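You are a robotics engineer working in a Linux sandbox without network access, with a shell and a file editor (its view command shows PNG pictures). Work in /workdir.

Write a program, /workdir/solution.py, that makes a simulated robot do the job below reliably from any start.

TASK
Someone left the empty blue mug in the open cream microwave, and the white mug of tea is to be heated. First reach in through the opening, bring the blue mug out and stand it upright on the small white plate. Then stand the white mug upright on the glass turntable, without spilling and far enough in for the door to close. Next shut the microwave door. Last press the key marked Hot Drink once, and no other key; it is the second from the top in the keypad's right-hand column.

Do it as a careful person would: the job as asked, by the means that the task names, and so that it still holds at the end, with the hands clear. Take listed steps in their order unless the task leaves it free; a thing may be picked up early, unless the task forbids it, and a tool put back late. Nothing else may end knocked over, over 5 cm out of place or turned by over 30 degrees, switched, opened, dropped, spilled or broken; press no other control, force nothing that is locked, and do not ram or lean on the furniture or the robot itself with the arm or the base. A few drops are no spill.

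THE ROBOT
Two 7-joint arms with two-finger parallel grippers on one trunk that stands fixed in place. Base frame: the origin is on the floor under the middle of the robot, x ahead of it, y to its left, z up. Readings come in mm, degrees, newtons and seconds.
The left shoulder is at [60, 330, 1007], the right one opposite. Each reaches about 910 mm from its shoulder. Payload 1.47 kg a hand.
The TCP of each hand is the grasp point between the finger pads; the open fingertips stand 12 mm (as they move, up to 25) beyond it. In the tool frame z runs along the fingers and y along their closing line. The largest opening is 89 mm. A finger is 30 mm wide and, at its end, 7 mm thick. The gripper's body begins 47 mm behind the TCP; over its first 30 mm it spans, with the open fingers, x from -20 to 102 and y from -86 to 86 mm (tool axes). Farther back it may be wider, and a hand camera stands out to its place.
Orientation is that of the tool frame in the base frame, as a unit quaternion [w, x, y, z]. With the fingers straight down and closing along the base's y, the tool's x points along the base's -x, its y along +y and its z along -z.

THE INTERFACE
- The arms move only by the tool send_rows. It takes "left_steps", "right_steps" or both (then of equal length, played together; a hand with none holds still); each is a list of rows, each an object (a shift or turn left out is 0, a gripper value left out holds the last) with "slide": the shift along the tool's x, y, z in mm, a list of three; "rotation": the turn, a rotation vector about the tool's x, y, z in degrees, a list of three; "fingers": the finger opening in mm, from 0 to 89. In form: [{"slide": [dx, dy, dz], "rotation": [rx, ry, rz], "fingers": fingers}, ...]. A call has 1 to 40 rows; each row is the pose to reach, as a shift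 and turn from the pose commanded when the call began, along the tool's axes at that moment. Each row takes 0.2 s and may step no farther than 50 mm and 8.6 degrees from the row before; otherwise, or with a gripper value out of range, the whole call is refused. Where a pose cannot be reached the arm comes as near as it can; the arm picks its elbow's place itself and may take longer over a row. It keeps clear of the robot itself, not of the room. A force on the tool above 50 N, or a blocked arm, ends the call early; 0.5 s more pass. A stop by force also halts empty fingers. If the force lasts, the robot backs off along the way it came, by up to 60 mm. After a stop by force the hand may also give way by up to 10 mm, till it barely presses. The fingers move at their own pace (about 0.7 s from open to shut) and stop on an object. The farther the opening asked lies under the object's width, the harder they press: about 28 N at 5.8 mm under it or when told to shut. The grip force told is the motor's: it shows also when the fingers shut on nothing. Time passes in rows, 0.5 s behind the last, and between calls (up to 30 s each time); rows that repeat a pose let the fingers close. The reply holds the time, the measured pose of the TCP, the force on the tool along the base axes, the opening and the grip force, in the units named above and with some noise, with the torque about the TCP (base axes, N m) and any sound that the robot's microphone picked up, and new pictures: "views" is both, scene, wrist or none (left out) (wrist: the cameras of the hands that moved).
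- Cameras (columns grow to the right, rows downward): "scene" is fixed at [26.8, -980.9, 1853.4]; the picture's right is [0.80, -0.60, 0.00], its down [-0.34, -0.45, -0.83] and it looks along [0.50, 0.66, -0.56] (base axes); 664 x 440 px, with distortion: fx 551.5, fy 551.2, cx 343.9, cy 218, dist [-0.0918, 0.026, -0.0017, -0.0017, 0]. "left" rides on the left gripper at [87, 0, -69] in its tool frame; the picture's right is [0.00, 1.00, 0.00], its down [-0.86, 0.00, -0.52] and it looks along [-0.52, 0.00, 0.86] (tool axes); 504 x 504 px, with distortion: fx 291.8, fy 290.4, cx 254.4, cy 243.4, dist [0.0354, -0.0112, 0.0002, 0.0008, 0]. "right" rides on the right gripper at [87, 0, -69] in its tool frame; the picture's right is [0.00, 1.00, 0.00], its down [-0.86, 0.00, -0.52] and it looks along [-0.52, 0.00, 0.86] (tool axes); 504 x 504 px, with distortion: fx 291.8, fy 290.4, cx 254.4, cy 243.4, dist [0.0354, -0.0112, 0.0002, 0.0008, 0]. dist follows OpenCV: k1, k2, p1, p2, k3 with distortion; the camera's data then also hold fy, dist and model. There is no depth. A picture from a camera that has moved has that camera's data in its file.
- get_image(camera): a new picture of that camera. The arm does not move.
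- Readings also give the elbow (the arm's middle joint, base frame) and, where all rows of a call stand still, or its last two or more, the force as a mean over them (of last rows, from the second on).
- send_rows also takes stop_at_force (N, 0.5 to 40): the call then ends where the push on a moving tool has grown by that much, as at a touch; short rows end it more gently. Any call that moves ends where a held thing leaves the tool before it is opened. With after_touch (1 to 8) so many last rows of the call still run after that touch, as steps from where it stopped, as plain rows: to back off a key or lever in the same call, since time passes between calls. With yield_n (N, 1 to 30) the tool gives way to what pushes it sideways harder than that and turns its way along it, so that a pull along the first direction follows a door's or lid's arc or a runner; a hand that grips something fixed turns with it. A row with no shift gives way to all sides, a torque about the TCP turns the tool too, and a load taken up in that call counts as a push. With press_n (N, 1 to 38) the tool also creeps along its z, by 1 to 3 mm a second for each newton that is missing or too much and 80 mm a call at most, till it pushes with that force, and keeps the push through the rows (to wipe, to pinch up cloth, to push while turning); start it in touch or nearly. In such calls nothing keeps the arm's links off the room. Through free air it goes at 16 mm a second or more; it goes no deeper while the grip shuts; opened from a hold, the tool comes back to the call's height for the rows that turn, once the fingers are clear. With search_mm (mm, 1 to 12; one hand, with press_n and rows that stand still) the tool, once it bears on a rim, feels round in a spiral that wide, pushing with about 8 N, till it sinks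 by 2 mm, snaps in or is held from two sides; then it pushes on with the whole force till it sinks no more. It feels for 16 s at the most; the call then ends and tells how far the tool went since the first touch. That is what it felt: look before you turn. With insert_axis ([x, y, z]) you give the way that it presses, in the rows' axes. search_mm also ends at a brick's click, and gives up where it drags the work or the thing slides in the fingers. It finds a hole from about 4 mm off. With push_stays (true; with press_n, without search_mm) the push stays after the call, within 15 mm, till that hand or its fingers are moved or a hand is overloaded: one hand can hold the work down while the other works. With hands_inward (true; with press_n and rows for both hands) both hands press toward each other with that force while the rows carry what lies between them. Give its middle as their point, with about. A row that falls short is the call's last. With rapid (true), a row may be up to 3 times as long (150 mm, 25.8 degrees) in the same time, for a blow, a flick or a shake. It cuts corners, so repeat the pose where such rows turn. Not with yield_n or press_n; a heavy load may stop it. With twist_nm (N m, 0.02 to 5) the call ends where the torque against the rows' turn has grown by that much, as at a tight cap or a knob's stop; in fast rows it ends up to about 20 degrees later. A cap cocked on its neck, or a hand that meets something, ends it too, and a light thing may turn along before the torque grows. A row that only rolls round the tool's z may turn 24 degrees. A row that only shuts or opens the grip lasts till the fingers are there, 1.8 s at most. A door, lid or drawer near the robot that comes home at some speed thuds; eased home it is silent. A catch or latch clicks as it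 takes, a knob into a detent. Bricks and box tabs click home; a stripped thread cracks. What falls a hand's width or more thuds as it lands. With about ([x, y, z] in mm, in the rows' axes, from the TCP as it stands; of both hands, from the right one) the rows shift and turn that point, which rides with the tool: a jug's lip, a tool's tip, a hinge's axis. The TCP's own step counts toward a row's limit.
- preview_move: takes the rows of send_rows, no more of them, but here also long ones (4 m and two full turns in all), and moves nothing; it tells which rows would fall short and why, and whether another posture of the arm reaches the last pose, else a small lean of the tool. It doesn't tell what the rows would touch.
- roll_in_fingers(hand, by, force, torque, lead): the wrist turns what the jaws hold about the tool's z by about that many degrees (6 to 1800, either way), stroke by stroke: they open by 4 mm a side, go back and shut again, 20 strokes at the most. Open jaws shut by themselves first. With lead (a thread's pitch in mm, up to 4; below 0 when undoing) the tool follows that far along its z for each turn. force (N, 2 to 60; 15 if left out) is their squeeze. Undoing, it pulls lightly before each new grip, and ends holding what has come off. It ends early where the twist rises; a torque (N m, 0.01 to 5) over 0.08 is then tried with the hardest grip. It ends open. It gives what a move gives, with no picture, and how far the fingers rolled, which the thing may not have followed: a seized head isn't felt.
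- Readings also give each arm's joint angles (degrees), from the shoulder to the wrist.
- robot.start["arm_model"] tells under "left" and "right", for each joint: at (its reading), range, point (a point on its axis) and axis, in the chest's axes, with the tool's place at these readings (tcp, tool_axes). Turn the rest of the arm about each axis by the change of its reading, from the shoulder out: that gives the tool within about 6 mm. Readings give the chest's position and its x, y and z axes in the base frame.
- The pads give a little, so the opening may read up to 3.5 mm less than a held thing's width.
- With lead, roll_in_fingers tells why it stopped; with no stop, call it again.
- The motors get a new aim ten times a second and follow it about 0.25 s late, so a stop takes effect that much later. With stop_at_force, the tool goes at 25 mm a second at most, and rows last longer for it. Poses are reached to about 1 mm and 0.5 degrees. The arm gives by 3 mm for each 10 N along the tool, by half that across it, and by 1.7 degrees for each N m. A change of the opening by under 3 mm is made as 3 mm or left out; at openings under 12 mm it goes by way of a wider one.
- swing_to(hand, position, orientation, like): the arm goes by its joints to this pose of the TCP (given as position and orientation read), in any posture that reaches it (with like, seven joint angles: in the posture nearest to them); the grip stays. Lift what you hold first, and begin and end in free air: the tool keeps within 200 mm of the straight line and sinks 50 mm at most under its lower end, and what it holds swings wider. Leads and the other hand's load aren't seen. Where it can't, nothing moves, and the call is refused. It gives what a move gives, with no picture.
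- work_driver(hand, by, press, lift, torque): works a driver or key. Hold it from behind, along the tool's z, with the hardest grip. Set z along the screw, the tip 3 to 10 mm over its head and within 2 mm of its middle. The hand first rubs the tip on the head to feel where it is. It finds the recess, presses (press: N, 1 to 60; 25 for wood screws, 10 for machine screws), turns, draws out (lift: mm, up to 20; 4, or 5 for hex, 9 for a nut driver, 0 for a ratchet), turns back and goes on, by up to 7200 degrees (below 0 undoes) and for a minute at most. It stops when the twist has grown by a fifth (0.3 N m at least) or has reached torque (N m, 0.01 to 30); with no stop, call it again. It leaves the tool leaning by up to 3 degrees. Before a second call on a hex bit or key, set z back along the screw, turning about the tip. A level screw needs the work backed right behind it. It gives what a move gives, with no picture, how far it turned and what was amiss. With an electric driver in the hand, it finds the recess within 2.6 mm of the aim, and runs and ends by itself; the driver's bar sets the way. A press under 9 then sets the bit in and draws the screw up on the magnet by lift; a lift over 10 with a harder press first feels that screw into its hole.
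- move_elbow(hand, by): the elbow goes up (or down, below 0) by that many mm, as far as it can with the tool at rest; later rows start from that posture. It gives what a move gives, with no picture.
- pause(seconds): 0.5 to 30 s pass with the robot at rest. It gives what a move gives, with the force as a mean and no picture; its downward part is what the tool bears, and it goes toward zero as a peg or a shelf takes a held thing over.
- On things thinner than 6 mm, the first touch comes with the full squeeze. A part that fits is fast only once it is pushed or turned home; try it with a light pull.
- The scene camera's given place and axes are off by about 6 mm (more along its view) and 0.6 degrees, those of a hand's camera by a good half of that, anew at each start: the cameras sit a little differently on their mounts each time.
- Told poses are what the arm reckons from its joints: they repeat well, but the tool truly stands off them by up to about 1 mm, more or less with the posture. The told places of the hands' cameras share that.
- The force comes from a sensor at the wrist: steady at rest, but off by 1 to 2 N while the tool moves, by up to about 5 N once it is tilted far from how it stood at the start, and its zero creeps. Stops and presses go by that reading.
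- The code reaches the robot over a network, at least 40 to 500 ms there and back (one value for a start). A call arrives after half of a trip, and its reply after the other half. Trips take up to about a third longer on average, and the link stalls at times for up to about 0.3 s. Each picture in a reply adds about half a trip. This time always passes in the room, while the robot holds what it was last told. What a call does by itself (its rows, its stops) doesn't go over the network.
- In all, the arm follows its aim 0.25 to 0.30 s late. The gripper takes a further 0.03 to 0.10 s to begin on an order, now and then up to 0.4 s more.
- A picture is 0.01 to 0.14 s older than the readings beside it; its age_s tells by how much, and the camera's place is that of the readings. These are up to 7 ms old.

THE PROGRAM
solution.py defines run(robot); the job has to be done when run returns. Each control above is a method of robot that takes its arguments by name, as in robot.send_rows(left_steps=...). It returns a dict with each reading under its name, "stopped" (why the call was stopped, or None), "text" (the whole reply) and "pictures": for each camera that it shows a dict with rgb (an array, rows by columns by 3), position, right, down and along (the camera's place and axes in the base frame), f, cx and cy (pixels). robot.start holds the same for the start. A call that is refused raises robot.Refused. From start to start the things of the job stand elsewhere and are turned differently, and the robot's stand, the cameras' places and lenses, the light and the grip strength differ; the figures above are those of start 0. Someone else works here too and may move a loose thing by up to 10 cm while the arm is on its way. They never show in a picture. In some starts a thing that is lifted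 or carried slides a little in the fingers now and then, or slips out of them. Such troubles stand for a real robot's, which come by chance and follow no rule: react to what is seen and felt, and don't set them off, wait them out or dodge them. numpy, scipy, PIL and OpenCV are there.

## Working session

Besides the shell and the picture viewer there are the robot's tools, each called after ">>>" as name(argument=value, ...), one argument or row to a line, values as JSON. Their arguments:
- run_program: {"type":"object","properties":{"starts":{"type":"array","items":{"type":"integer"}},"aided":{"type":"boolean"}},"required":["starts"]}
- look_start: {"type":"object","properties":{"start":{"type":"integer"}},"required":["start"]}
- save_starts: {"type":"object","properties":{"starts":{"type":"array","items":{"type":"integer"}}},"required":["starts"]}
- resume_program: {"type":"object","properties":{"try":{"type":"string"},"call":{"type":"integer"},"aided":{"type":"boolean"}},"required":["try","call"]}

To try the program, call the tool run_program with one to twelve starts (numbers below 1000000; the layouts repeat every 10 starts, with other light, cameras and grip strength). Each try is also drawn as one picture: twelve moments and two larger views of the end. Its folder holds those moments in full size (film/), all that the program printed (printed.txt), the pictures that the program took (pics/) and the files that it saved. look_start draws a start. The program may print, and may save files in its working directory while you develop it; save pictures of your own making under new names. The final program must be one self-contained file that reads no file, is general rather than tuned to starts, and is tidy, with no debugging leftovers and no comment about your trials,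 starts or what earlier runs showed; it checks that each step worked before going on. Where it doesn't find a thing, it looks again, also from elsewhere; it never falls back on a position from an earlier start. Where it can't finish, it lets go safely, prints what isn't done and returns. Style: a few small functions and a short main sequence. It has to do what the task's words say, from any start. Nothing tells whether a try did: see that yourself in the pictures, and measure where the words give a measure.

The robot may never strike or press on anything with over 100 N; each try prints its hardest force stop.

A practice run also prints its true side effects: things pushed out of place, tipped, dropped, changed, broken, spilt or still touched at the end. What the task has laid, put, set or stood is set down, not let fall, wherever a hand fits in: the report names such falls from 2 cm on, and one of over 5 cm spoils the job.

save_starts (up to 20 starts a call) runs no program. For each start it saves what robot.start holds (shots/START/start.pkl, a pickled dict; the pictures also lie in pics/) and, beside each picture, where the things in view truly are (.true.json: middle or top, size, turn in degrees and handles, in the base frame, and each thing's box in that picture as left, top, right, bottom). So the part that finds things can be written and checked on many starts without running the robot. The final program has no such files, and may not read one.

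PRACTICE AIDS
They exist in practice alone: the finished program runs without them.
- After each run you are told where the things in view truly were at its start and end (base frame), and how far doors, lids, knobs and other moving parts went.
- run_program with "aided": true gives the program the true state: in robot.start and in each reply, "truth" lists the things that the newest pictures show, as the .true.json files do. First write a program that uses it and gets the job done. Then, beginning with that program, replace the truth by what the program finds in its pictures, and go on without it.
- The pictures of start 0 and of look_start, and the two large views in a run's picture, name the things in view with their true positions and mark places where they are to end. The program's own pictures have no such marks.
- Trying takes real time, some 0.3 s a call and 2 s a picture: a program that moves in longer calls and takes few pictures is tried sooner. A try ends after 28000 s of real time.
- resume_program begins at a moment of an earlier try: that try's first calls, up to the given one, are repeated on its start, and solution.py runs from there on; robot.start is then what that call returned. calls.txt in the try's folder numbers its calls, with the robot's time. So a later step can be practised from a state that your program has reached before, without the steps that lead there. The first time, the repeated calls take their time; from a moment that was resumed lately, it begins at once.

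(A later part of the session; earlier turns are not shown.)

```bash
cd /workdir; python3 -c "
import json,glob
for i in (8,18):
  for c in ('scene','left','right'):
    for t in json.load(open(f'shots/{i}/pics/000_{c}.true.json'))['things']:
        if 'key' not in t['name']: print(i,c,t)
for f in glob.glob('shots/*/pics/*.true.json'):
    for t in json.load(open(f))['things']:
        if 'turnt' in t['name'] or 'soup' in t['name'] or 'baked' in t['name']: print(f,t)
" | cut -c1-330 | head -50
python3 -c "
import cv2, numpy as np
ims=[]
for i in (1,3,5,8,18,9):
  for c in ('left','right'):
    im=cv2.imread(f'shots/{i}/pics/000_{c}.png')[::-1,::-1].copy()
    im=cv2.resize(im,None,fx=.75,fy=.75,interpolation=cv2.INTER_AREA)
    cv2.putText(im,str(i)+c,(10,30),0,1,(0,0,255),2); ims.append(im)
cv2.imwrite('viz/hands.png',np.vstack([np.hstack(ims[j:j+4]) for j in (0,4,8)]))
"
```

```text
8 scene {'name': 'mug', 'centre': [473.0, 747.0, 996.0], 'size': [116.0, 78.0, 95.0], 'yaw': -115.0, 'tilt': 0, 'foot_top_z': [948.0, 1043.0], 'handles': [[451.0, 699.0, 1004.0]], 'box': [293, 159, 320, 196]}
8 scene {'name': 'side plate', 'centre': [915.0, 371.0, 880.0], 'size': [200.0, 197.0, 20.0], 'yaw': -114.0, 'tilt': 0, 'foot_top_z': [870.0, 890.0], 'box': [414, 274, 488, 330]}
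8 scene {'name': 'mug', 'centre': [565.0, 324.0, 917.0], 'size': [116.0, 78.0, 95.0], 'yaw': 113.0, 'tilt': 0, 'foot_top_z': [870.0, 965.0], 'handles': [[544.0, 373.0, 925.0]], 'box': [308, 280, 339, 328]}
8 scene {'name': 'microwave door', 'centre': [134.0, 696.0, 1039.0], 'handles': [[-3.0, 585.0, 1034.0]], 'moves': 'turns', 'axis': [0.0, 0.0, -1.0], 'pivot': [271.0, 838.0, 1040.0], 'now': 90.0, 'shut_open': [0.0, 100.0], 'box': [119, 114, 254, 225]}
8 left {'name': 'mug', 'centre': [473.0, 747.0, 996.0], 'size': [116.0, 78.0, 95.0], 'yaw': -115.0, 'tilt': 0, 'foot_top_z': [948.0, 1043.0], 'handles': [[451.0, 699.0, 1004.0]], 'box': [306, 310, 371, 384]}
8 left {'name': 'side plate', 'centre': [915.0, 371.0, 880.0], 'size': [200.0, 197.0, 20.0], 'yaw': -114.0, 'tilt': 0, 'foot_top_z': [870.0, 890.0], 'box': [134, 397, 186, 439]}
8 left {'name': 'mug', 'centre': [565.0, 324.0, 917.0], 'size': [116.0, 78.0, 95.0], 'yaw': 113.0, 'tilt': 0, 'foot_top_z': [870.0, 965.0], 'handles': [[544.0, 373.0, 925.0]], 'box': [140, 326, 145, 340]}
8 left {'name': 'microwave door', 'centre': [134.0, 696.0, 1039.0], 'handles': [[-3.0, 585.0, 1034.0]], 'moves': 'turns', 'axis': [0.0, 0.0, -1.0], 'pivot': [271.0, 838.0, 1040.0], 'now': 90.0, 'shut_open': [0.0, 100.0], 'box': [149, -20, 520, 355]}
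8 right {'name': 'mug', 'centre': [473.0, 747.0, 996.0], 'size': [116.0, 78.0, 95.0], 'yaw': -115.0, 'tilt': 0, 'foot_top_z': [948.0, 1043.0], 'handles': [[451.0, 699.0, 1004.0]]}
8 right {'name': 'side plate', 'centre': [915.0, 371.0, 880.0], 'size': [200.0, 197.0, 20.0], 'yaw': -114.0, 'tilt': 0, 'foot_top_z': [870.0, 890.0], 'box': [361, 403, 403, 447]}
8 right {'name': 'mug', 'centre': [565.0, 324.0, 917.0], 'size': [116.0, 78.0, 95.0], 'yaw': 113.0, 'tilt': 0, 'foot_top_z': [870.0, 965.0], 'handles': [[544.0, 373.0, 925.0]], 'box': [397, 284, 499, 366]}
8 right {'name': 'microwave door', 'centre': [134.0, 696.0, 1039.0], 'handles': [[-3.0, 585.0, 1034.0]], 'moves': 'turns', 'axis': [0.0, 0.0, -1.0], 'pivot': [271.0, 838.0, 1040.0], 'now': 90.0, 'shut_open': [0.0, 100.0]}
18 scene {'name': 'mug', 'centre': [473.0, 748.0, 996.0], 'size': [116.0, 78.0, 95.0], 'yaw': -115.0, 'tilt': 0, 'foot_top_z': [948.0, 1043.0], 'handles': [[450.0, 699.0, 1004.0]], 'box': [343, 107, 374, 149]}
18 scene {'name': 'side plate', 'centre': [915.0, 371.0, 880.0], 'size': [200.0, 197.0, 20.0], 'yaw': -114.0, 'tilt': 0, 'foot_top_z': [870.0, 890.0], 'box': [461, 272, 550, 351]}
18 scene {'name': 'mug', 'centre': [565.0, 324.0, 917.0], 'size': [116.0, 78.0, 95.0], 'yaw': 113.0, 'tilt': 0, 'foot_top_z': [870.0, 965.0], 'handles': [[544.0, 374.0, 925.0]], 'box': [334, 261, 371, 317]}
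18 scene {'name': 'microwave door', 'centre': [134.0, 696.0, 1039.0], 'handles': [[-3.0, 585.0, 1034.0]], 'moves': 'turns', 'axis': [0.0, 0.0, -1.0], 'pivot': [270.0, 838.0, 1040.0], 'now': 90.0, 'shut_open': [0.0, 100.0], 'box': [140, 41, 304, 173]}
18 left {'name': 'mug', 'centre': [473.0, 748.0, 996.0], 'size': [116.0, 78.0, 95.0], 'yaw': -115.0, 'tilt': 0, 'foot_top_z': [948.0, 1043.0], 'handles': [[450.0, 699.0, 1004.0]], 'box': [457, 235, 518, 331]}
18 left {'name': 'side plate', 'centre': [915.0, 371.0, 880.0], 'size': [200.0, 197.0, 20.0], 'yaw': -114.0, 'tilt': 0, 'foot_top_z': [870.0, 890.0], 'box': [178, 372, 264, 423]}
18 left {'name': 'mug', 'centre': [565.0, 324.0, 917.0], 'size': [116.0, 78.0, 95.0], 'yaw': 113.0, 'tilt': 0, 'foot_top_z': [870.0, 965.0], 'handles': [[544.0, 374.0, 925.0]], 'box': [135, 260, 210, 333]}
18 left {'name': 'microwave door', 'centre': [134.0, 696.0, 1039.0], 'handles': [[-3.0, 585.0, 1034.0]], 'moves': 'turns', 'axis': [0.0, 0.0, -1.0], 'pivot': [270.0, 838.0, 1040.0], 'now': 90.0, 'shut_open': [0.0, 100.0]}
18 right {'name': 'mug', 'centre': [473.0, 748.0, 996.0], 'size': [116.0, 78.0, 95.0], 'yaw': -115.0, 'tilt': 0, 'foot_top_z': [948.0, 1043.0], 'handles': [[450.0, 699.0, 1004.0]]}
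18 right {'name': 'side plate', 'centre': [915.0, 371.0, 880.0], 'size': [200.0, 197.0, 20.0], 'yaw': -114.0, 'tilt': 0, 'foot_top_z': [870.0, 890.0], 'box': [366, 389, 400, 430]}
18 right {'name': 'mug', 'centre': [565.0, 324.0, 917.0], 'size': [116.0, 78.0, 95.0], 'yaw': 113.0, 'tilt': 0, 'foot_top_z': [870.0, 965.0], 'handles': [[544.0, 374.0, 925.0]], 'box': [400, 270, 495, 345]}
18 right {'name': 'microwave door', 'centre': [134.0, 696.0, 1039.0], 'handles': [[-3.0, 585.0, 1034.0]], 'moves': 'turns', 'axis': [0.0, 0.0, -1.0], 'pivot': [270.0, 838.0, 1040.0], 'now': 90.0, 'shut_open': [0.0, 100.0]}
shots/5/pics/000_scene.true.json {'name': 'microwave turntable', 'top': [942.0, 207.0, 948.0], 'size': [200.0, 200.0], 'yaw': -90.0}
shots/5/pics/000_right.true.json {'name': 'microwave turntable', 'top': [942.0, 207.0, 948.0], 'size': [200.0, 200.0], 'yaw': -90.0}
shots/5/pics/000_left.true.json {'name': 'microwave turntable', 'top': [942.0, 207.0, 948.0], 'size': [200.0, 200.0], 'yaw': -90.0}
shots/9/pics/000_scene.true.json {'name': 'soup key', 'centre': [664.0, 33.0, 1045.0], 'handles': [[663.0, 33.0, 1045.0]], 'moves': 'slides', 'axis': [1.0, -0.01, 0.0], 'now': -0.0, 'shut_open': [0.0, 1.0], 'box': [333, 170, 341, 178]}
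shots/9/pics/000_scene.true.json {'name': 'baked potato key', 'centre': [664.0, 33.0, 1023.0], 'handles': [[663.0, 33.0, 1023.0]], 'moves': 'slides', 'axis': [1.0, -0.01, 0.0], 'now': -0.0, 'shut_open': [0.0, 1.0], 'box': [334, 178, 341, 186]}
shots/9/pics/000_right.true.json {'name': 'soup key', 'centre': [664.0, 33.0, 1045.0], 'handles': [[663.0, 33.0, 1045.0]], 'moves': 'slides', 'axis': [1.0, -0.01, 0.0], 'now': -0.0, 'shut_open': [0.0, 1.0], 'box': [300, 371, 315, 380]}
shots/9/pics/000_right.true.json {'name': 'baked potato key', 'centre': [664.0, 33.0, 1023.0], 'handles': [[663.0, 33.0, 1023.0]], 'moves': 'slides', 'axis': [1.0, -0.01, 0.0], 'now': -0.0, 'shut_open': [0.0, 1.0], 'box': [298, 359, 313, 368]}
shots/9/pics/000_left.true.json {'name': 'soup key', 'centre': [664.0, 33.0, 1045.0], 'handles': [[663.0, 33.0, 1045.0]], 'moves': 'slides', 'axis': [1.0, -0.01, 0.0], 'now': -0.0, 'shut_open': [0.0, 1.0]}
shots/9/pics/000_left.true.json {'name': 'baked potato key', 'centre': [664.0, 33.0, 1023.0], 'handles': [[663.0, 33.0, 1023.0]], 'moves': 'slides', 'axis': [1.0, -0.01, 0.0], 'now': -0.0, 'shut_open': [0.0, 1.0]}
shots/2/pics/000_scene.true.json {'name': 'soup key', 'centre': [664.0, 33.0, 1045.0], 'handles': [[663.0, 33.0, 1045.0]], 'moves': 'slides', 'axis': [1.0, -0.01, 0.0], 'now': -0.0, 'shut_open': [0.0, 1.0], 'box': [411, 194, 422, 200]}
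shots/2/pics/000_scene.true.json {'name': 'baked potato key', 'centre': [664.0, 33.0, 1023.0], 'handles': [[663.0, 33.0, 1023.0]], 'moves': 'slides', 'axis': [1.0, -0.01, 0.0], 'now': -0.0, 'shut_open': [0.0, 1.0], 'box': [409, 201, 420, 208]}
shots/2/pics/000_right.true.json {'name': 'soup key', 'centre': [664.0, 33.0, 1045.0], 'handles': [[663.0, 33.0, 1045.0]], 'moves': 'slides', 'axis': [1.0, -0.01, 0.0], 'now': -0.0, 'shut_open': [0.0, 1.0], 'box': [338, 382, 358, 393]}
shots/2/pics/000_right.true.json {'name': 'baked potato key', 'centre': [664.0, 33.0, 1023.0], 'handles': [[663.0, 33.0, 1023.0]], 'moves': 'slides', 'axis': [1.0, -0.01, 0.0], 'now': -0.0, 'shut_open': [0.0, 1.0], 'box': [333, 367, 353, 377]}
shots/2/pics/000_left.true.json {'name': 'soup key', 'centre': [664.0, 33.0, 1045.0], 'handles': [[663.0, 33.0, 1045.0]], 'moves': 'slides', 'axis': [1.0, -0.01, 0.0], 'now': -0.0, 'shut_open': [0.0, 1.0], 'box': [121, 410, 131, 422]}
shots/2/pics/000_left.true.json {'name': 'baked potato key', 'centre': [664.0, 33.0, 1023.0], 'handles': [[663.0, 33.0, 1023.0]], 'moves': 'slides', 'axis': [1.0, -0.01, 0.0], 'now': -0.0, 'shut_open': [0.0, 1.0], 'box': [127, 395, 137, 405]}
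shots/11/pics/000_scene.true.json {'name': 'soup key', 'centre': [664.0, 33.0, 1045.0], 'handles': [[663.0, 33.0, 1045.0]], 'moves': 'slides', 'axis': [1.0, -0.01, 0.0], 'now': -0.0, 'shut_open': [0.0, 1.0]}
shots/11/pics/000_scene.true.json {'name': 'baked potato key', 'centre': [664.0, 33.0, 1023.0], 'handles': [[663.0, 33.0, 1023.0]], 'moves': 'slides', 'axis': [1.0, -0.01, 0.0], 'now': -0.0, 'shut_open': [0.0, 1.0]}
shots/11/pics/000_right.true.json {'name': 'soup key', 'centre': [664.0, 33.0, 1045.0], 'handles': [[663.0, 33.0, 1045.0]], 'moves': 'slides', 'axis': [1.0, -0.01, 0.0], 'now': -0.0, 'shut_open': [0.0, 1.0], 'box': [307, 385, 324, 394]}
shots/11/pics/000_right.true.json {'name': 'baked potato key', 'centre': [664.0, 33.0, 1023.0], 'handles': [[663.0, 33.0, 1023.0]], 'moves': 'slides', 'axis': [1.0, -0.01, 0.0], 'now': -0.0, 'shut_open': [0.0, 1.0], 'box': [305, 372, 322, 381]}
shots/11/pics/000_left.true.json {'name': 'soup key', 'centre': [664.0, 33.0, 1045.0], 'handles': [[663.0, 33.0, 1045.0]], 'moves': 'slides', 'axis': [1.0, -0.01, 0.0], 'now': -0.0, 'shut_open': [0.0, 1.0], 'box': [142, 359, 159, 368]}
shots/11/pics/000_left.true.json {'name': 'baked potato key', 'centre': [664.0, 33.0, 1023.0], 'handles': [[663.0, 33.0, 1023.0]], 'moves': 'slides', 'axis': [1.0, -0.01, 0.0], 'now': -0.0, 'shut_open': [0.0, 1.0], 'box': [147, 348, 163, 355]}
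shots/6/pics/000_scene.true.json {'name': 'microwave turntable', 'top': [842.0, 207.0, 948.0], 'size': [200.0, 200.0], 'yaw': -90.0}
shots/6/pics/000_scene.true.json {'name': 'soup key', 'centre': [664.0, -67.0, 1045.0], 'handles': [[663.0, -67.0, 1045.0]], 'moves': 'slides', 'axis': [1.0, -0.01, 0.0], 'now': -0.0, 'shut_open': [0.0, 1.0]}
shots/6/pics/000_right.true.json {'name': 'microwave turntable', 'top': [842.0, 207.0, 948.0], 'size': [200.0, 200.0], 'yaw': -90.0}
shots/6/pics/000_right.true.json {'name': 'soup key', 'centre': [664.0, -67.0, 1045.0], 'handles': [[663.0, -67.0, 1045.0]], 'moves': 'slides', 'axis': [1.0, -0.01, 0.0], 'now': -0.0, 'shut_open': [0.0, 1.0], 'box': [302, 385, 321, 396]}
shots/6/pics/000_left.true.json {'name': 'microwave turntable', 'top': [842.0, 207.0, 948.0], 'size': [200.0, 200.0], 'yaw': -90.0}
```

View /workdir/viz/hands.png

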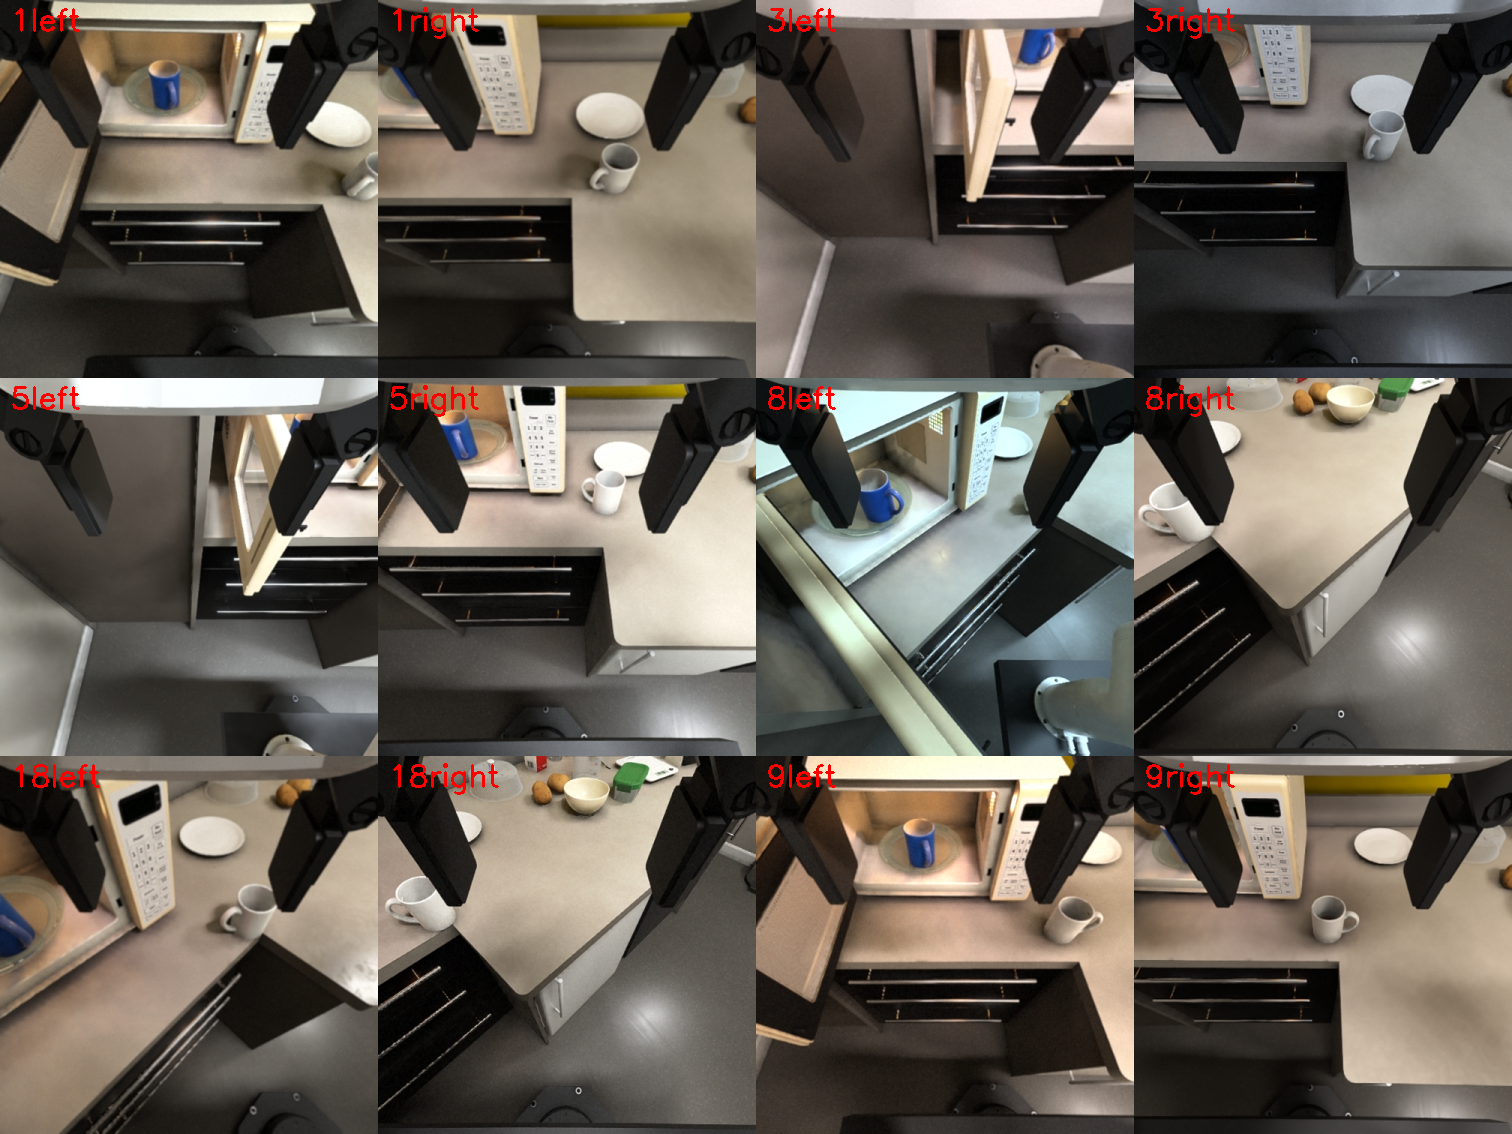

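>>> look_start(
  start=8,
)

```text
time: 0.0
left_position: [152.4, 609.2, 1277.9]
left_orientation: [0.0, -0.001, 1.0, 0.0]
left_contact_force: [0.0, 0.0, 0.0]
left_moment: [0.0, 0.0, 0.0]
left_gripper_width: 88.7
left_grasp_force: 0.0
left_joint angles: [-66.2, -20.3, -3.5, 83.2, -1.4, 117.0, 110.1]
left_elbow: [36.0, 283.1, 1300.1]
right_position: [318.9, 30.6, 1177.9]
right_orientation: [-0.001, 0.0, 1.0, -0.001]
right_contact_force: [0.0, 0.0, 0.0]
right_moment: [0.0, 0.0, 0.0]
right_gripper_width: 88.7
right_grasp_force: 0.1
right_joint angles: [49.7, -2.6, 4.5, 84.9, 0.2, 97.8, -125.8]
right_elbow: [81.9, -298.0, 1301.8]
chest position: [0.2, 0.0, 1006.9]
chest axes: [[1.0, 0.0, 0.0], [0.0, 1.0, 0.0], [0.0, 0.0, 1.0]]
pictures: runs/002_start8/pics/000_scene.png, runs/002_start8/pics/000_right.png, runs/002_start8/pics/000_left.png
```

```bash
cd /workdir; cat > dev.py <<'E'
import json,pickle,numpy as np,cv2
from scipy.spatial.transform import Rotation as Rot
def K(p): return np.array([[p['f'],0,p['cx']],[0,p.get('fy',p['f']),p['cy']],[0,0,1.]])
def Rc(p): return np.array([p['right'],p['down'],p['along']],float)
def proj(p,P):
    P=np.atleast_2d(P).astype(float); c=(P-p['position'])@Rc(p).T
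    return cv2.projectPoints(c,np.zeros(3),np.zeros(3),K(p),np.array(p.get('dist',[0]*5),float))[0][:,0]
def ray(p,uv):
    n=cv2.undistortPoints(np.array(uv,float).reshape(-1,1,2),K(p),np.array(p.get('dist',[0]*5),float))[:,0]
    d=np.c_[n,np.ones(len(n))]@Rc(p); return d/np.linalg.norm(d,axis=1)[:,None]
def tri(obs):
    A=np.zeros((3,3));b=np.zeros(3)
    for p,uv in obs:
        d=ray(p,uv)[0];M=np.eye(3)-np.outer(d,d);A+=M;b+=M@p['position']
    X=np.linalg.solve(A,b)
    return X,[round(float(np.linalg.norm(proj(p,X)[0]-uv)),1) for p,uv in obs]
def onplane(p,uv,axis,val):
    d=ray(p,uv); t=(val-p['position'][axis])/d[:,axis]; return p['position']+d*t[:,None]
def things(i):
    T={}
    for c in ('scene','left','right'):
        for t in json.load(open(f'shots/{i}/pics/000_{c}.true.json'))['things']:
            n=t['name']
            if n=='mug': n='blue' if t['centre'][2]>960 else 'white'
            T[n]=t
    return T
def Rz(a): return Rot.from_euler('z',a,degrees=True).as_matrix()
def frame(i):
    T=things(i%10); o=np.array(T['microwave door']['pivot']);o[2]=0
    return o,(45. if i%10==8 else 0.)
def toroom(p,o,yaw):
    R=Rz(yaw); q=dict(p); q['position']=(np.array(p['position'])-o)@R
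    for k in('right','down','along'): q[k]=np.array(p[k])@R
    return q
def shot(i,c): return toroom(pickle.load(open(f'shots/{i}/start.pkl','rb'))['pictures'][c],*frame(i))
def ortho(p,o,u,v,w,h,s):
    a,b=np.meshgrid((np.arange(int(w*s))+.5)/s,(np.arange(int(h*s))+.5)/s)
    P=np.array(o)+a[...,None]*np.array(u)+b[...,None]*np.array(v)
    uv=proj(p,P.reshape(-1,3)).reshape(a.shape+(2,)).astype(np.float32)
    return cv2.remap(np.ascontiguousarray(p['rgb'][...,::-1]),uv[...,0],uv[...,1],cv2.INTER_CUBIC)
np.set_printoptions(precision=1,suppress=True,linewidth=160)
E
python3 -c "
from dev import *
S=lambda i:shot(i,'scene')
print('cab corner',tri([(S(0),(420,131)),(S(5),(521,148)),(S(8),(430,168)),(S(6),(448,171))]))
print('mw top right back',tri([(S(0),(429,137)),(S(5),(461,144)),(S(6),(440,178)),(S(7),(270,68))]))
print('door tip top',tri([(S(2),(112,212)),(S(8),(121,163)),(S(6),(194,183)),(S(3),(105,291))]))
print('counter inner corner',onplane(S(0),(296,322),2,870),onplane(S(5),(336,398),2,870),onplane(S(2),(454,312),2,870))
print('counter outer corner',onplane(S(0),(208,367),2,870),onplane(S(8),(238,382),2,870))
print('counter left',onplane(S(0),(195,216),2,870),onplane(S(5),(158,262),2,870))
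print('back',onplane(S(0),(500,263),2,870),onplane(S(0),(600,327),2,870))
print('cover',onplane(S(0),(577,347),2,870),'potato',onplane(S(0),(553,397),2,890),'bowl',onplane(S(3),(620,245),2,940))
p=shot(5,'left'); print('tall cab floor', onplane(p,(503-195/.75,503-(625-378)/.75),2,0))
p=shot(3,'left'); print('tall cab floor', onplane(p,(503-(935-756)/.75,503-(241)/.75),2,0), onplane(p,(503-(834-756)/.75,503-(241)/.75),2,0))
print('cab handle bottom',tri([(S(0),(294,71)),(S(5),(311,83)),(S(8),(302,99)),(S(1),(345,71)),(S(3),(334,132))]))
print('cab handle bottom',tri([(S(0),(272,59)),(S(5),(277,71)),(S(8),(277,86)),(S(1),(281,49)),(S(3),(277,123))]))
for i in range(20): print(i,S(i)['position'],S(i)['f'])
"
```

```text
cab corner (array([ -58.6, -799.7, 1427.1]), [2.5, 6.4, 3.9, 2.3])
mw top right back (array([ 301.2, -493.1, 1183.6]), [5.1, 7.5, 2.8, 2.3])
door tip top (array([-395.1,    8.5, 1186.5]), [7.5, 4.9, 3.7, 5.7])
counter inner corner [[-208.6 -573.7  870. ]] [[-202.8 -608.3  870. ]] [[-188.  -596.2  870. ]]
counter outer corner [[-449.6 -575.   870. ]] [[-446.1 -606.   870. ]]
counter left [[-209.8   18.9  870. ]] [[-218.1   -9.8  870. ]]
back [[ 382.2 -728.9  870. ]] [[  383.4 -1052.9   870. ]]
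cover [[  278.7 -1055.3   870. ]] potato [[   93.  -1114.8   890. ]] bowl [[  -77.8 -1185.1   940. ]]
tall cab floor [[-181.6   90.     0. ]]
tall cab floor [[-180.6  116.     0. ]] [[-178.1  740.1    0. ]]
cab handle bottom (array([ -72.1, -422.5, 1425. ]), [7.7, 12.9, 3.0, 5.0, 5.1])
cab handle bottom (array([ -71.6, -329.3, 1424.2]), [9.1, 14.9, 1.6, 5.1, 6.0])
0 [ -707.2 -1431.9  1853.4] 551.5
1 [-423.8 -568.4 2069.8] 551.5
2 [-698.9 -477.  1514.5] 342.5
3 [-349.3 -476.  2140.7] 464.8
4 [-886.8  503.4 1767.5] 551.5
5 [ -661.1 -1057.9  1749.8] 551.5
6 [-1114.5 -1598.3  2048.2] 551.5
7 [-684.1  197.4 1769.6] 458.1
8 [ -750.6 -1341.3  2046.1] 551.5
9 [-756.   224.  1675.1] 477.6
10 [-349.4  206.3 1870. ] 386.2
11 [-432.7  218.9 1848.2] 404.4
12 [ -525.5 -1083.4  1844.4] 513.1
13 [-497.2 -522.9 2011. ] 551.5
14 [-832.6  546.3 1767.4] 551.5
15 [-517.4 -860.9 1995.9] 528.7
16 [ -720.2 -1707.9  2234.2] 551.5
17 [-731.   300.7 1607.4] 518.6
18 [ -473.5 -1085.8  1923. ] 514.6
19 [-389.5  255.2 1905.9] 429.6
```

```bash
cd /workdir; cat > lib0.py <<'E'
import pickle
import numpy as np
from scipy.spatial.transform import Rotation as Rot
np.set_printoptions(precision=1,suppress=True,linewidth=160)
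def Rz(a): return Rot.from_euler('z',a,degrees=True).as_matrix()
def aim(yaw,pitch,roll=0):
    return Rot.from_euler('ZYX',[yaw,pitch,roll],degrees=True).as_matrix()@np.array([[0,0,1.],[0,-1,0],[1,0,0]])
class B:
    def __init__(s,robot):
        s.r=robot; s.last=robot.start; s.log=[]
    def pose(s,h):
        return np.array(s.last[h+'_position']),Rot.from_quat(s.last[h+'_orientation'],scalar_first=True).as_matrix()
    def move(s,h,p=None,R=None,fingers=None,step=35,turn=8,hold=0,**kw):
        p0,R0=s.pose(h)
        p=p0 if p is None else np.array(p,float); R=R0 if R is None else R
        d=R0.T@(p-p0); w=Rot.from_matrix(R0.T@R).as_rotvec(degrees=True)
        n=int(np.ceil(max(np.linalg.norm(d)/step,np.linalg.norm(w)/turn,1)))
        rows=[dict(slide=list(d*k/n),rotation=list(w*k/n)) for k in list(range(1,n+1))+[n]*hold]
        if fingers is not None:
            for r in rows: r['fingers']=fingers
        s.last=s.r.send_rows(**{h+'_steps':rows},**kw)
        s.say(h,p)
        return s.last
    def say(s,h,p):
        L=s.last
        print(h,'t',L['time'],'pos',s.pose(h)[0],'err',s.pose(h)[0]-p,'q',L[h+'_joint angles'],'F',L[h+'_contact_force'],'M',L[h+'_moment'],'w',L[h+'_gripper_width'],L[h+'_grasp_force'],L['stopped'],L.get('sound',''))
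    def pic(s,c,tag=''):
        r=s.r.get_image(camera=c); p=r['pictures'][c]
        p['tag']=tag;p['cam']=c;p['truth']=r.get('truth');p['read']={k:v for k,v in r.items() if k not in('pictures','truth')}
        s.log.append(p); pickle.dump(s.log,open('log.pkl','wb')); return p
E
cat lib0.py > solution.py; cat >> solution.py <<'E'
def run(robot):
    b=B(robot); O=np.array([734,451,0.])
    for h in('left','right'):
        p,R=b.pose(h)
        b.move(h,p+[0,0 if h=='left' else -150,0])
        s=-1 if h=='left' else 1
        b.last=robot.send_rows(**{h+'_steps':[dict(rotation=[0,0,s*22.5*k]) for k in range(1,9)]}); b.say(h,p)
    print(b.last['text'])
    b.move('left',[420,230,1120],aim(0,15)); b.pic('left')
    b.move('left',[520,260,1020],aim(0,0)); b.pic('left')
    b.move('right',[420,-120,1080],aim(60,10)); b.pic('right'); b.pic('scene')
    b.move('right',[420,20,980],aim(90,-10)); b.pic('right')
    b.move('right',[400,-150,1100],aim(30,20)); b.pic('right')
    b.move('left',[640,260,990],aim(0,-10)); b.pic('left')
    b.move('left',[600,170,990],aim(25,-10)); b.pic('left')
    b.move('left',[600,220,990],aim(-25,-10)); b.pic('left')
    b.move('left',[450,260,1100],aim(0,20))
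    b.move('right',[600,-40,1060],aim(20,0)); b.pic('right')
    b.move('right',[660,-10,1050],aim(0,0)); b.pic('right')
    b.move('right',[520,-210,1100],aim(0,45)); b.pic('right')
    b.move('right',[730,-320,1050],aim(0,45)); b.pic('right')
    b.move('right',[450,-210,1050],aim(20,30))
    b.move('right',[460,-235,960],aim(20,25)); b.pic('right'); b.pic('scene')
    b.move('right',fingers=0,hold=4); b.pic('right')
E
```

```text
(no output)
```

>>> run_program(
  starts=[0],
  aided=true,
)

```text
start 0: the program ran to its end; ended at 57 s after 36 calls; force stops 0; side effects: none; picture: runs/003_start0/film.png
truly, at the start (base frame, mm): mug middle [813.0, 244.0, 996.0], turned -160.0 degrees; side plate middle [796.0, -323.0, 880.0], turned -83.0 degrees; mug middle [552.0, -201.0, 917.0], turned -118.0 degrees; microwave door middle [537.0, 447.0, 1039.0], turned to 90.0 degrees (shut 0.0, open 100.0); hot drink key middle [714.0, -17.0, 1068.0], slid to -0.0 (shut 0.0, open 1.0); power level key middle [715.0, 20.0, 1096.0], slid to -0.0 (shut 0.0, open 1.0); one key middle [715.0, 34.0, 1076.0], slid to -0.0 (shut 0.0, open 1.0); two key middle [715.0, 20.0, 1076.0], slid to -0.0 (shut 0.0, open 1.0); four key middle [715.0, 34.0, 1056.0], slid to -0.0 (shut 0.0, open 1.0); three key middle [714.0, 6.0, 1076.0], slid to -0.0 (shut 0.0, open 1.0); reheat key middle [714.0, -17.0, 1094.0], slid to -0.0 (shut 0.0, open 1.0); five key middle [715.0, 20.0, 1056.0], slid to -0.0 (shut 0.0, open 1.0); seven key middle [715.0, 34.0, 1035.0], slid to -0.0 (shut 0.0, open 1.0); six key middle [714.0, 6.0, 1056.0], slid to -0.0 (shut 0.0, open 1.0); eight key middle [715.0, 20.0, 1035.0], slid to -0.0 (shut 0.0, open 1.0); timer key middle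 [715.0, 34.0, 1014.0], slid to -0.0 (shut 0.0, open 1.0)
truly, at the end (base frame, mm): mug middle [813.0, 244.0, 996.0], turned -160.0 degrees; side plate middle [796.0, -323.0, 880.0], turned -83.0 degrees; mug middle [552.0, -201.0, 917.0], turned -118.0 degrees; microwave door middle [538.0, 472.0, 1039.0], turned to 97.2 degrees (shut 0.0, open 100.0); hot drink key middle [714.0, -17.0, 1068.0], slid to -0.0 (shut 0.0, open 1.0); steam veg key middle [714.0, -17.0, 954.0], slid to -0.0 (shut 0.0, open 1.0); oats key middle [714.0, -17.0, 977.0], slid to -0.0 (shut 0.0, open 1.0); melt key middle [714.0, -17.0, 931.0], slid to -0.0 (shut 0.0, open 1.0); ready meal key middle [714.0, -17.0, 1000.0], slid to -0.0 (shut 0.0, open 1.0); baked potato key middle [714.0, -17.0, 1023.0], slid to -0.0 (shut 0.0, open 1.0); soup key middle [714.0, -17.0, 1045.0], slid to -0.0 (shut 0.0, open 1.0); one key middle [715.0, 34.0, 1076.0], slid to -0.0 (shut 0.0, open 1.0); four key middle [715.0, 34.0, 1056.0], slid to -0.0 (shut 0.0, open 1.0); seven key middle [715.0, 34.0, 1035.0], slid to -0.0 (shut 0.0, open 1.0); keep warm key middle [715.0, 9.0, 972.0], slid to -0.0 (shut 0.0, open 1.0); clock key middle [714.0, 6.0, 1014.0], slid to -0.0 (shut 0.0, open 1.0)
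truly, parts that move: microwave door turns from 0 (shut) to 100 (open) degrees: 90 at the start, 90 to 97.2 on the way, 97.2 at the end; hot drink key slides from 0 (shut) to 1 (open) mm: -0 at the start, -0 to -0 on the way, -0 at the end; power level key slides from 0 (shut) to 1 (open) mm: -0 at the start, -0 to -0 on the way, -0 at the end; one key slides from 0 (shut) to 1 (open) mm: -0 at the start, -0 to -0 on the way, -0 at the end; two key slides from 0 (shut) to 1 (open) mm: -0 at the start, -0 to -0 on the way, -0 at the end; four key slides from 0 (shut) to 1 (open) mm: -0 at the start, -0 to -0 on the way, -0 at the end; three key slides from 0 (shut) to 1 (open) mm: -0 at the start, -0 to -0 on the way, -0 at the end; reheat key slides from 0 (shut) to 1 (open) mm: -0 at the start, -0 to -0 on the way, -0 at the end
pos [ 520.   259.8 1019.6] err [ 0.  -0.2 -0.4] q [-3.6, 15.2, 23.3, 161.2, 19.0, -87.5, -7.1] F [-0.6, -0.1, 0.1] M [-0.03, 0.1, 0.02] w 88.8 0.0 None 
right t 18.8 pos [ 419.8 -119.6 1079.6] err [-0.2  0.4 -0.4] q [47.7, -45.1, -27.3, 158.3, 99.7, 26.6, -127.8] F [-0.2, -0.2, 0.4] M [-0.06, 0.05, 0.12] w 88.8 0.0 None 
right t 21.7 pos [419.5  19.9 980.9] err [-0.5 -0.1  0.9] q [63.7, 19.6, -48.6, 141.4, 116.5, 103.9, -150.4] F [-0.5, -0.6, 0.3] M [-0.1, 0.04, -0.01] w 88.8 0.1 None 
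right t 24.8 pos [ 400.4 -150.7 1098.6] err [ 0.4 -0.7 -1.4] q [33.5, -46.6, 3.5, 150.3, 147.4, -7.5, -143.3] F [0.6, 0.0, 0.6] M [-0.05, 0.13, 0.15] w 88.8 0.1 None 
left t 27.1 pos [639.8 259.2 989.4] err [-0.2 -0.8 -0.6] q [-1.9, 41.1, 15.5, 130.9, 7.8, -92.6, -11.3] F [-0.1, 0.0, -0.2] M [-0.04, 0.06, 0.0] w 88.8 0.0 None 
left t 30.1 pos [600.4 171.6 991.7] err [0.4 1.6 1.7] q [32.0, 46.6, 8.3, 112.7, 58.9, -94.5, -21.3] F [0.2, 0.1, -0.5] M [0.01, 0.02, -0.01] w 88.8 0.1 None 
left t 33.3 pos [599.4 218.7 989.9] err [-0.6 -1.3 -0.1] q [65.5, 104.6, -85.9, 136.3, 23.9, -94.3, 98.4] F [0.7, 0.3, -0.1] M [-0.06, 0.03, -0.06] w 88.8 0.1 None 
left t 36.6 pos [ 450.6  259.6 1099.2] err [ 0.6 -0.4 -0.8] q [96.4, 81.9, -140.2, 157.2, -74.1, -73.9, 106.9] F [0.1, 0.3, -0.3] M [-0.02, 0.04, -0.05] w 88.8 0.0 None 
right t 38.9 pos [ 587.5  -48.  1063. ] err [-12.5  -8.    3. ] q [-61.6, -60.8, 84.7, 129.8, 175.2, 32.1, -115.6] F [0.3, -0.2, 0.8] M [-0.04, 0.16, 0.15] w 88.8 0.2 None 
right t 40.5 pos [ 587.4  -48.1 1063. ] err [-72.6 -38.1  13. ] q [-61.7, -60.9, 84.7, 129.8, 175.2, 32.1, -115.6] F [0.5, -0.2, 1.0] M [-0.05, 0.17, 0.16] w 88.8 0.1 None 
right t 43.2 pos [ 519.8 -210.5 1098.8] err [-0.2 -0.5 -1.2] q [1.5, -7.7, 23.3, 108.0, 156.2, -39.9, -141.3] F [0.3, 0.0, 0.2] M [0.01, 0.1, 0.05] w 88.8 0.0 None 
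right t 46.8 pos [ 730.9 -318.  1051.5] err [0.9 2.  1.5] q [-16.6, 35.8, 37.1, 63.1, 143.5, -44.3, -157.0] F [0.2, -0.2, 0.3] M [0.03, 0.07, 0.06] w 88.8 0.0 None 
right t 51.2 pos [ 450.4 -211.  1048.3] err [ 0.4 -1.  -1.7] q [-154.5, 33.6, 176.3, 143.7, 161.7, -10.3, -162.8] F [0.7, -0.2, 0.0] M [0.02, 0.06, 0.14] w 88.8 0.1 None 
right t 52.7 pos [ 459.5 -234.7  960.5] err [-0.5  0.3  0.5] q [-159.0, 29.3, 171.5, 158.0, 163.5, 13.9, -170.5] F [0.3, 0.1, 0.2] M [-0.03, 0.08, 0.1] w 88.8 0.0 None 
right t 56.1 pos [ 459.5 -235.2  960.7] err [ 0.  -0.5  0.2] q [-159.0, 29.3, 171.4, 158.0, 163.3, 13.9, -170.4] F [0.5, -0.2, 0.3] M [0.01, 0.08, 0.14] w 0.0 22.7 None
```

```bash
cd /workdir; ls runs/003_start0 runs/003_start0/*/; head -32 runs/003_start0/printed.txt | cut -c1-250; python3 -c "
from dev import *
L=pickle.load(open('runs/003_start0/log.pkl','rb'))
ims=[]
for i,p in enumerate(L):
    if p['cam']!='scene':
        im=p['rgb'][...,::-1].copy(); cv2.putText(im,str(i),(10,30),0,1,(0,0,255),2); ims.append(im)
print(len(ims))
cv2.imwrite('viz/a.png',np.vstack([np.hstack(ims[j:j+3]) for j in (0,3)]))
cv2.imwrite('viz/b.png',np.vstack([np.hstack((ims+ims)[j:j+3]) for j in (6,9,12)]))
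"
```

```text
runs/003_start0:
calls.txt
film
film.png
log.pkl
pics
printed.txt
solution.py

runs/003_start0/film/:
00_0s.png
01_5s.png
02_11s.png
03_19s.png
04_20s.png
05_25s.png
06_30s.png
07_37s.png
08_43s.png
09_51s.png
10_53s.png
11_57s.png

runs/003_start0/pics/:
000_left.json
000_left.png
000_right.json
000_right.png
000_scene.json
000_scene.png
008_left.json
008_left.png
010_left.json
010_left.png
013_right.json
013_right.png
014_scene.json
014_scene.png
016_right.json
016_right.png
019_right.json
019_right.png
021_left.json
021_left.png
024_left.json
024_left.png
026_left.json
026_left.png
030_right.json
030_right.png
032_right.json
032_right.png
035_right.json
035_right.png
037_right.json
037_right.png
041_right.json
041_right.png
042_scene.json
042_scene.png
044_right.json
044_right.png
left t 0.9 pos [ 339.5  194.5 1203.5] err [0. 0. 0.] q [67.6, -30.2, -25.5, 101.4, -13.0, 105.9, -138.4] F [0.0, 0.0, 0.0] M [0.01, 0.0, 0.0] w 88.8 0.0 None 
left t 3.5 pos [ 339.5  194.9 1203.5] err [0.  0.4 0. ] q [24.7, -25.6, 0.6, 101.9, 0.4, 103.9, 25.5] F [0.2, 0.1, 0.1] M [-0.01, 0.02, 0.01] w 88.8 0.0 None 
right t 5.4 pos [ 312.8 -216.8 1264.9] err [-0.1  0.  -0.2] q [30.9, -24.9, -4.0, 89.4, -1.7, 115.4, -153.5] F [-0.1, 0.1, 0.0] M [-0.02, -0.03, 0.0] w 88.8 0.1 None 
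right t 7.8 pos [ 313.1 -216.9 1265.3] err [   0.2 -150.1    0.2] q [-12.6, -27.6, 20.3, 88.9, 10.3, 116.9, 10.5] F [0.0, -0.1, -0.1] M [0.0, 0.02, 0.0] w 88.8 0.0 None 
time: 7.8
left_position: [339.3, 194.9, 1203.3]
left_orientation: [0.0, 1.0, 0.0, -0.002]
left_contact_force: [0.2, -0.1, 0.1]
left_moment: [0.01, 0.03, 0.0]
left_gripper_width: 88.8
left_grasp_force: 0.0
left_joint angles: [24.7, -25.6, 0.6, 101.8, 0.4, 103.9, 25.4]
left_elbow: [-11.9, 363.0, 1294.0]
right_position: [313.1, -216.9, 1265.3]
right_orientation: [0.001, 1.0, -0.002, 0.0]
right_contact_force: [0.0, -0.1, -0.1]
right_moment: [0.0, 0.02, 0.0]
right_gripper_width: 88.8
right_grasp_force: 0.0
right_joint angles: [-12.6, -27.6, 20.3, 88.9, 10.3, 116.9, 10.5]
right_elbow: [-26.1, -291.8, 1290.1]
right joints allow a turn about the tool's z of: [220.0, -210.0]
chest position: [0.0, 0.1, 1006.9]
chest axes: [[1.0, 0.0, 0.0001], [0.0, 1.0, 0.0], [-0.0001, 0.0, 1.0]]
left t 10.7 pos [ 420.4  229.9 1120.7] err [ 0.4 -0.1  0.7] q [-7.6, -64.7, 18.9, 173.0, -34.3, -6.4, 50.7] F [0.0, -0.1, -0.3] M [-0.01, 0.03, 0.01] w 88.8 0.1 None 
left t 14.8 pos [ 520.   259.8 1019.6] err [ 0.  -0.2 -0.4] q [-3.6, 15.2, 23.3, 161.2, 19.0, -87.5, -7.1] F [-0.6, -0.1, 0.1] M [-0.03, 0.1, 0.02] w 88.8 0.0 None 
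right t 18.8 pos [ 419.8 -119.6 1079.6] err [-0.2  0.4 -0.4] q [47.7, -45.1, -27.3, 158.3, 99.7, 26.6, -127.8] F [-0.2, -0.2, 0.4] M [-0.06, 0.05, 0.12] w 88.8 0.0 None 
right t 21.7 pos [419.5  19.9 980.9] err [-0.5 -0.1  0.9] q [63.7, 19.6, -48.6, 141.4, 116.5, 103.9, -150.4] F [-0.5, -0.6, 0.3] M [-0.1, 0.04, -0.01] w 88.8 0.1 None 
right t 24.8 pos [ 400.4 -150.7 1098.6] err [ 0.4 -0.7 -1.4] q [33.5, -46.6, 3.5, 150.3, 147.4, -7.5, -143.3] F [0.6, 0.0, 0.6] M [-0.05, 0.13, 0.15] w 88.8 0.1 None 
left t 27.1 pos [639.8 259.2 989.4] err [-0.2 -0.8 -0.6] q [-1.9, 41.1, 15.5, 130.9, 7.8, -92.6, -11.3] F [-0.1, 0.0, -0.2] M [-0.04, 0.06, 0.0] w 88.8 0.0 None 
left t 30.1 pos [600.4 171.6 991.7] err [0.4 1.6 1.7] q [32.0, 46.6, 8.3, 112.7, 58.9, -94.5, -21.3] F [0.2, 0.1, -0.5] M [0.01, 0.02, -0.01] w 88.8 0.1 None 
left t 33.3 pos [599.4 218.7 989.9] err [-0.6 -1.3 -0.1] q [65.5, 104.6, -85.9, 136.3, 23.9, -94.3, 98.4] F [0.7, 0.3, -0.1] M [-0.06, 0.03, -0.06] w 88.8 0.1 None 
14
```

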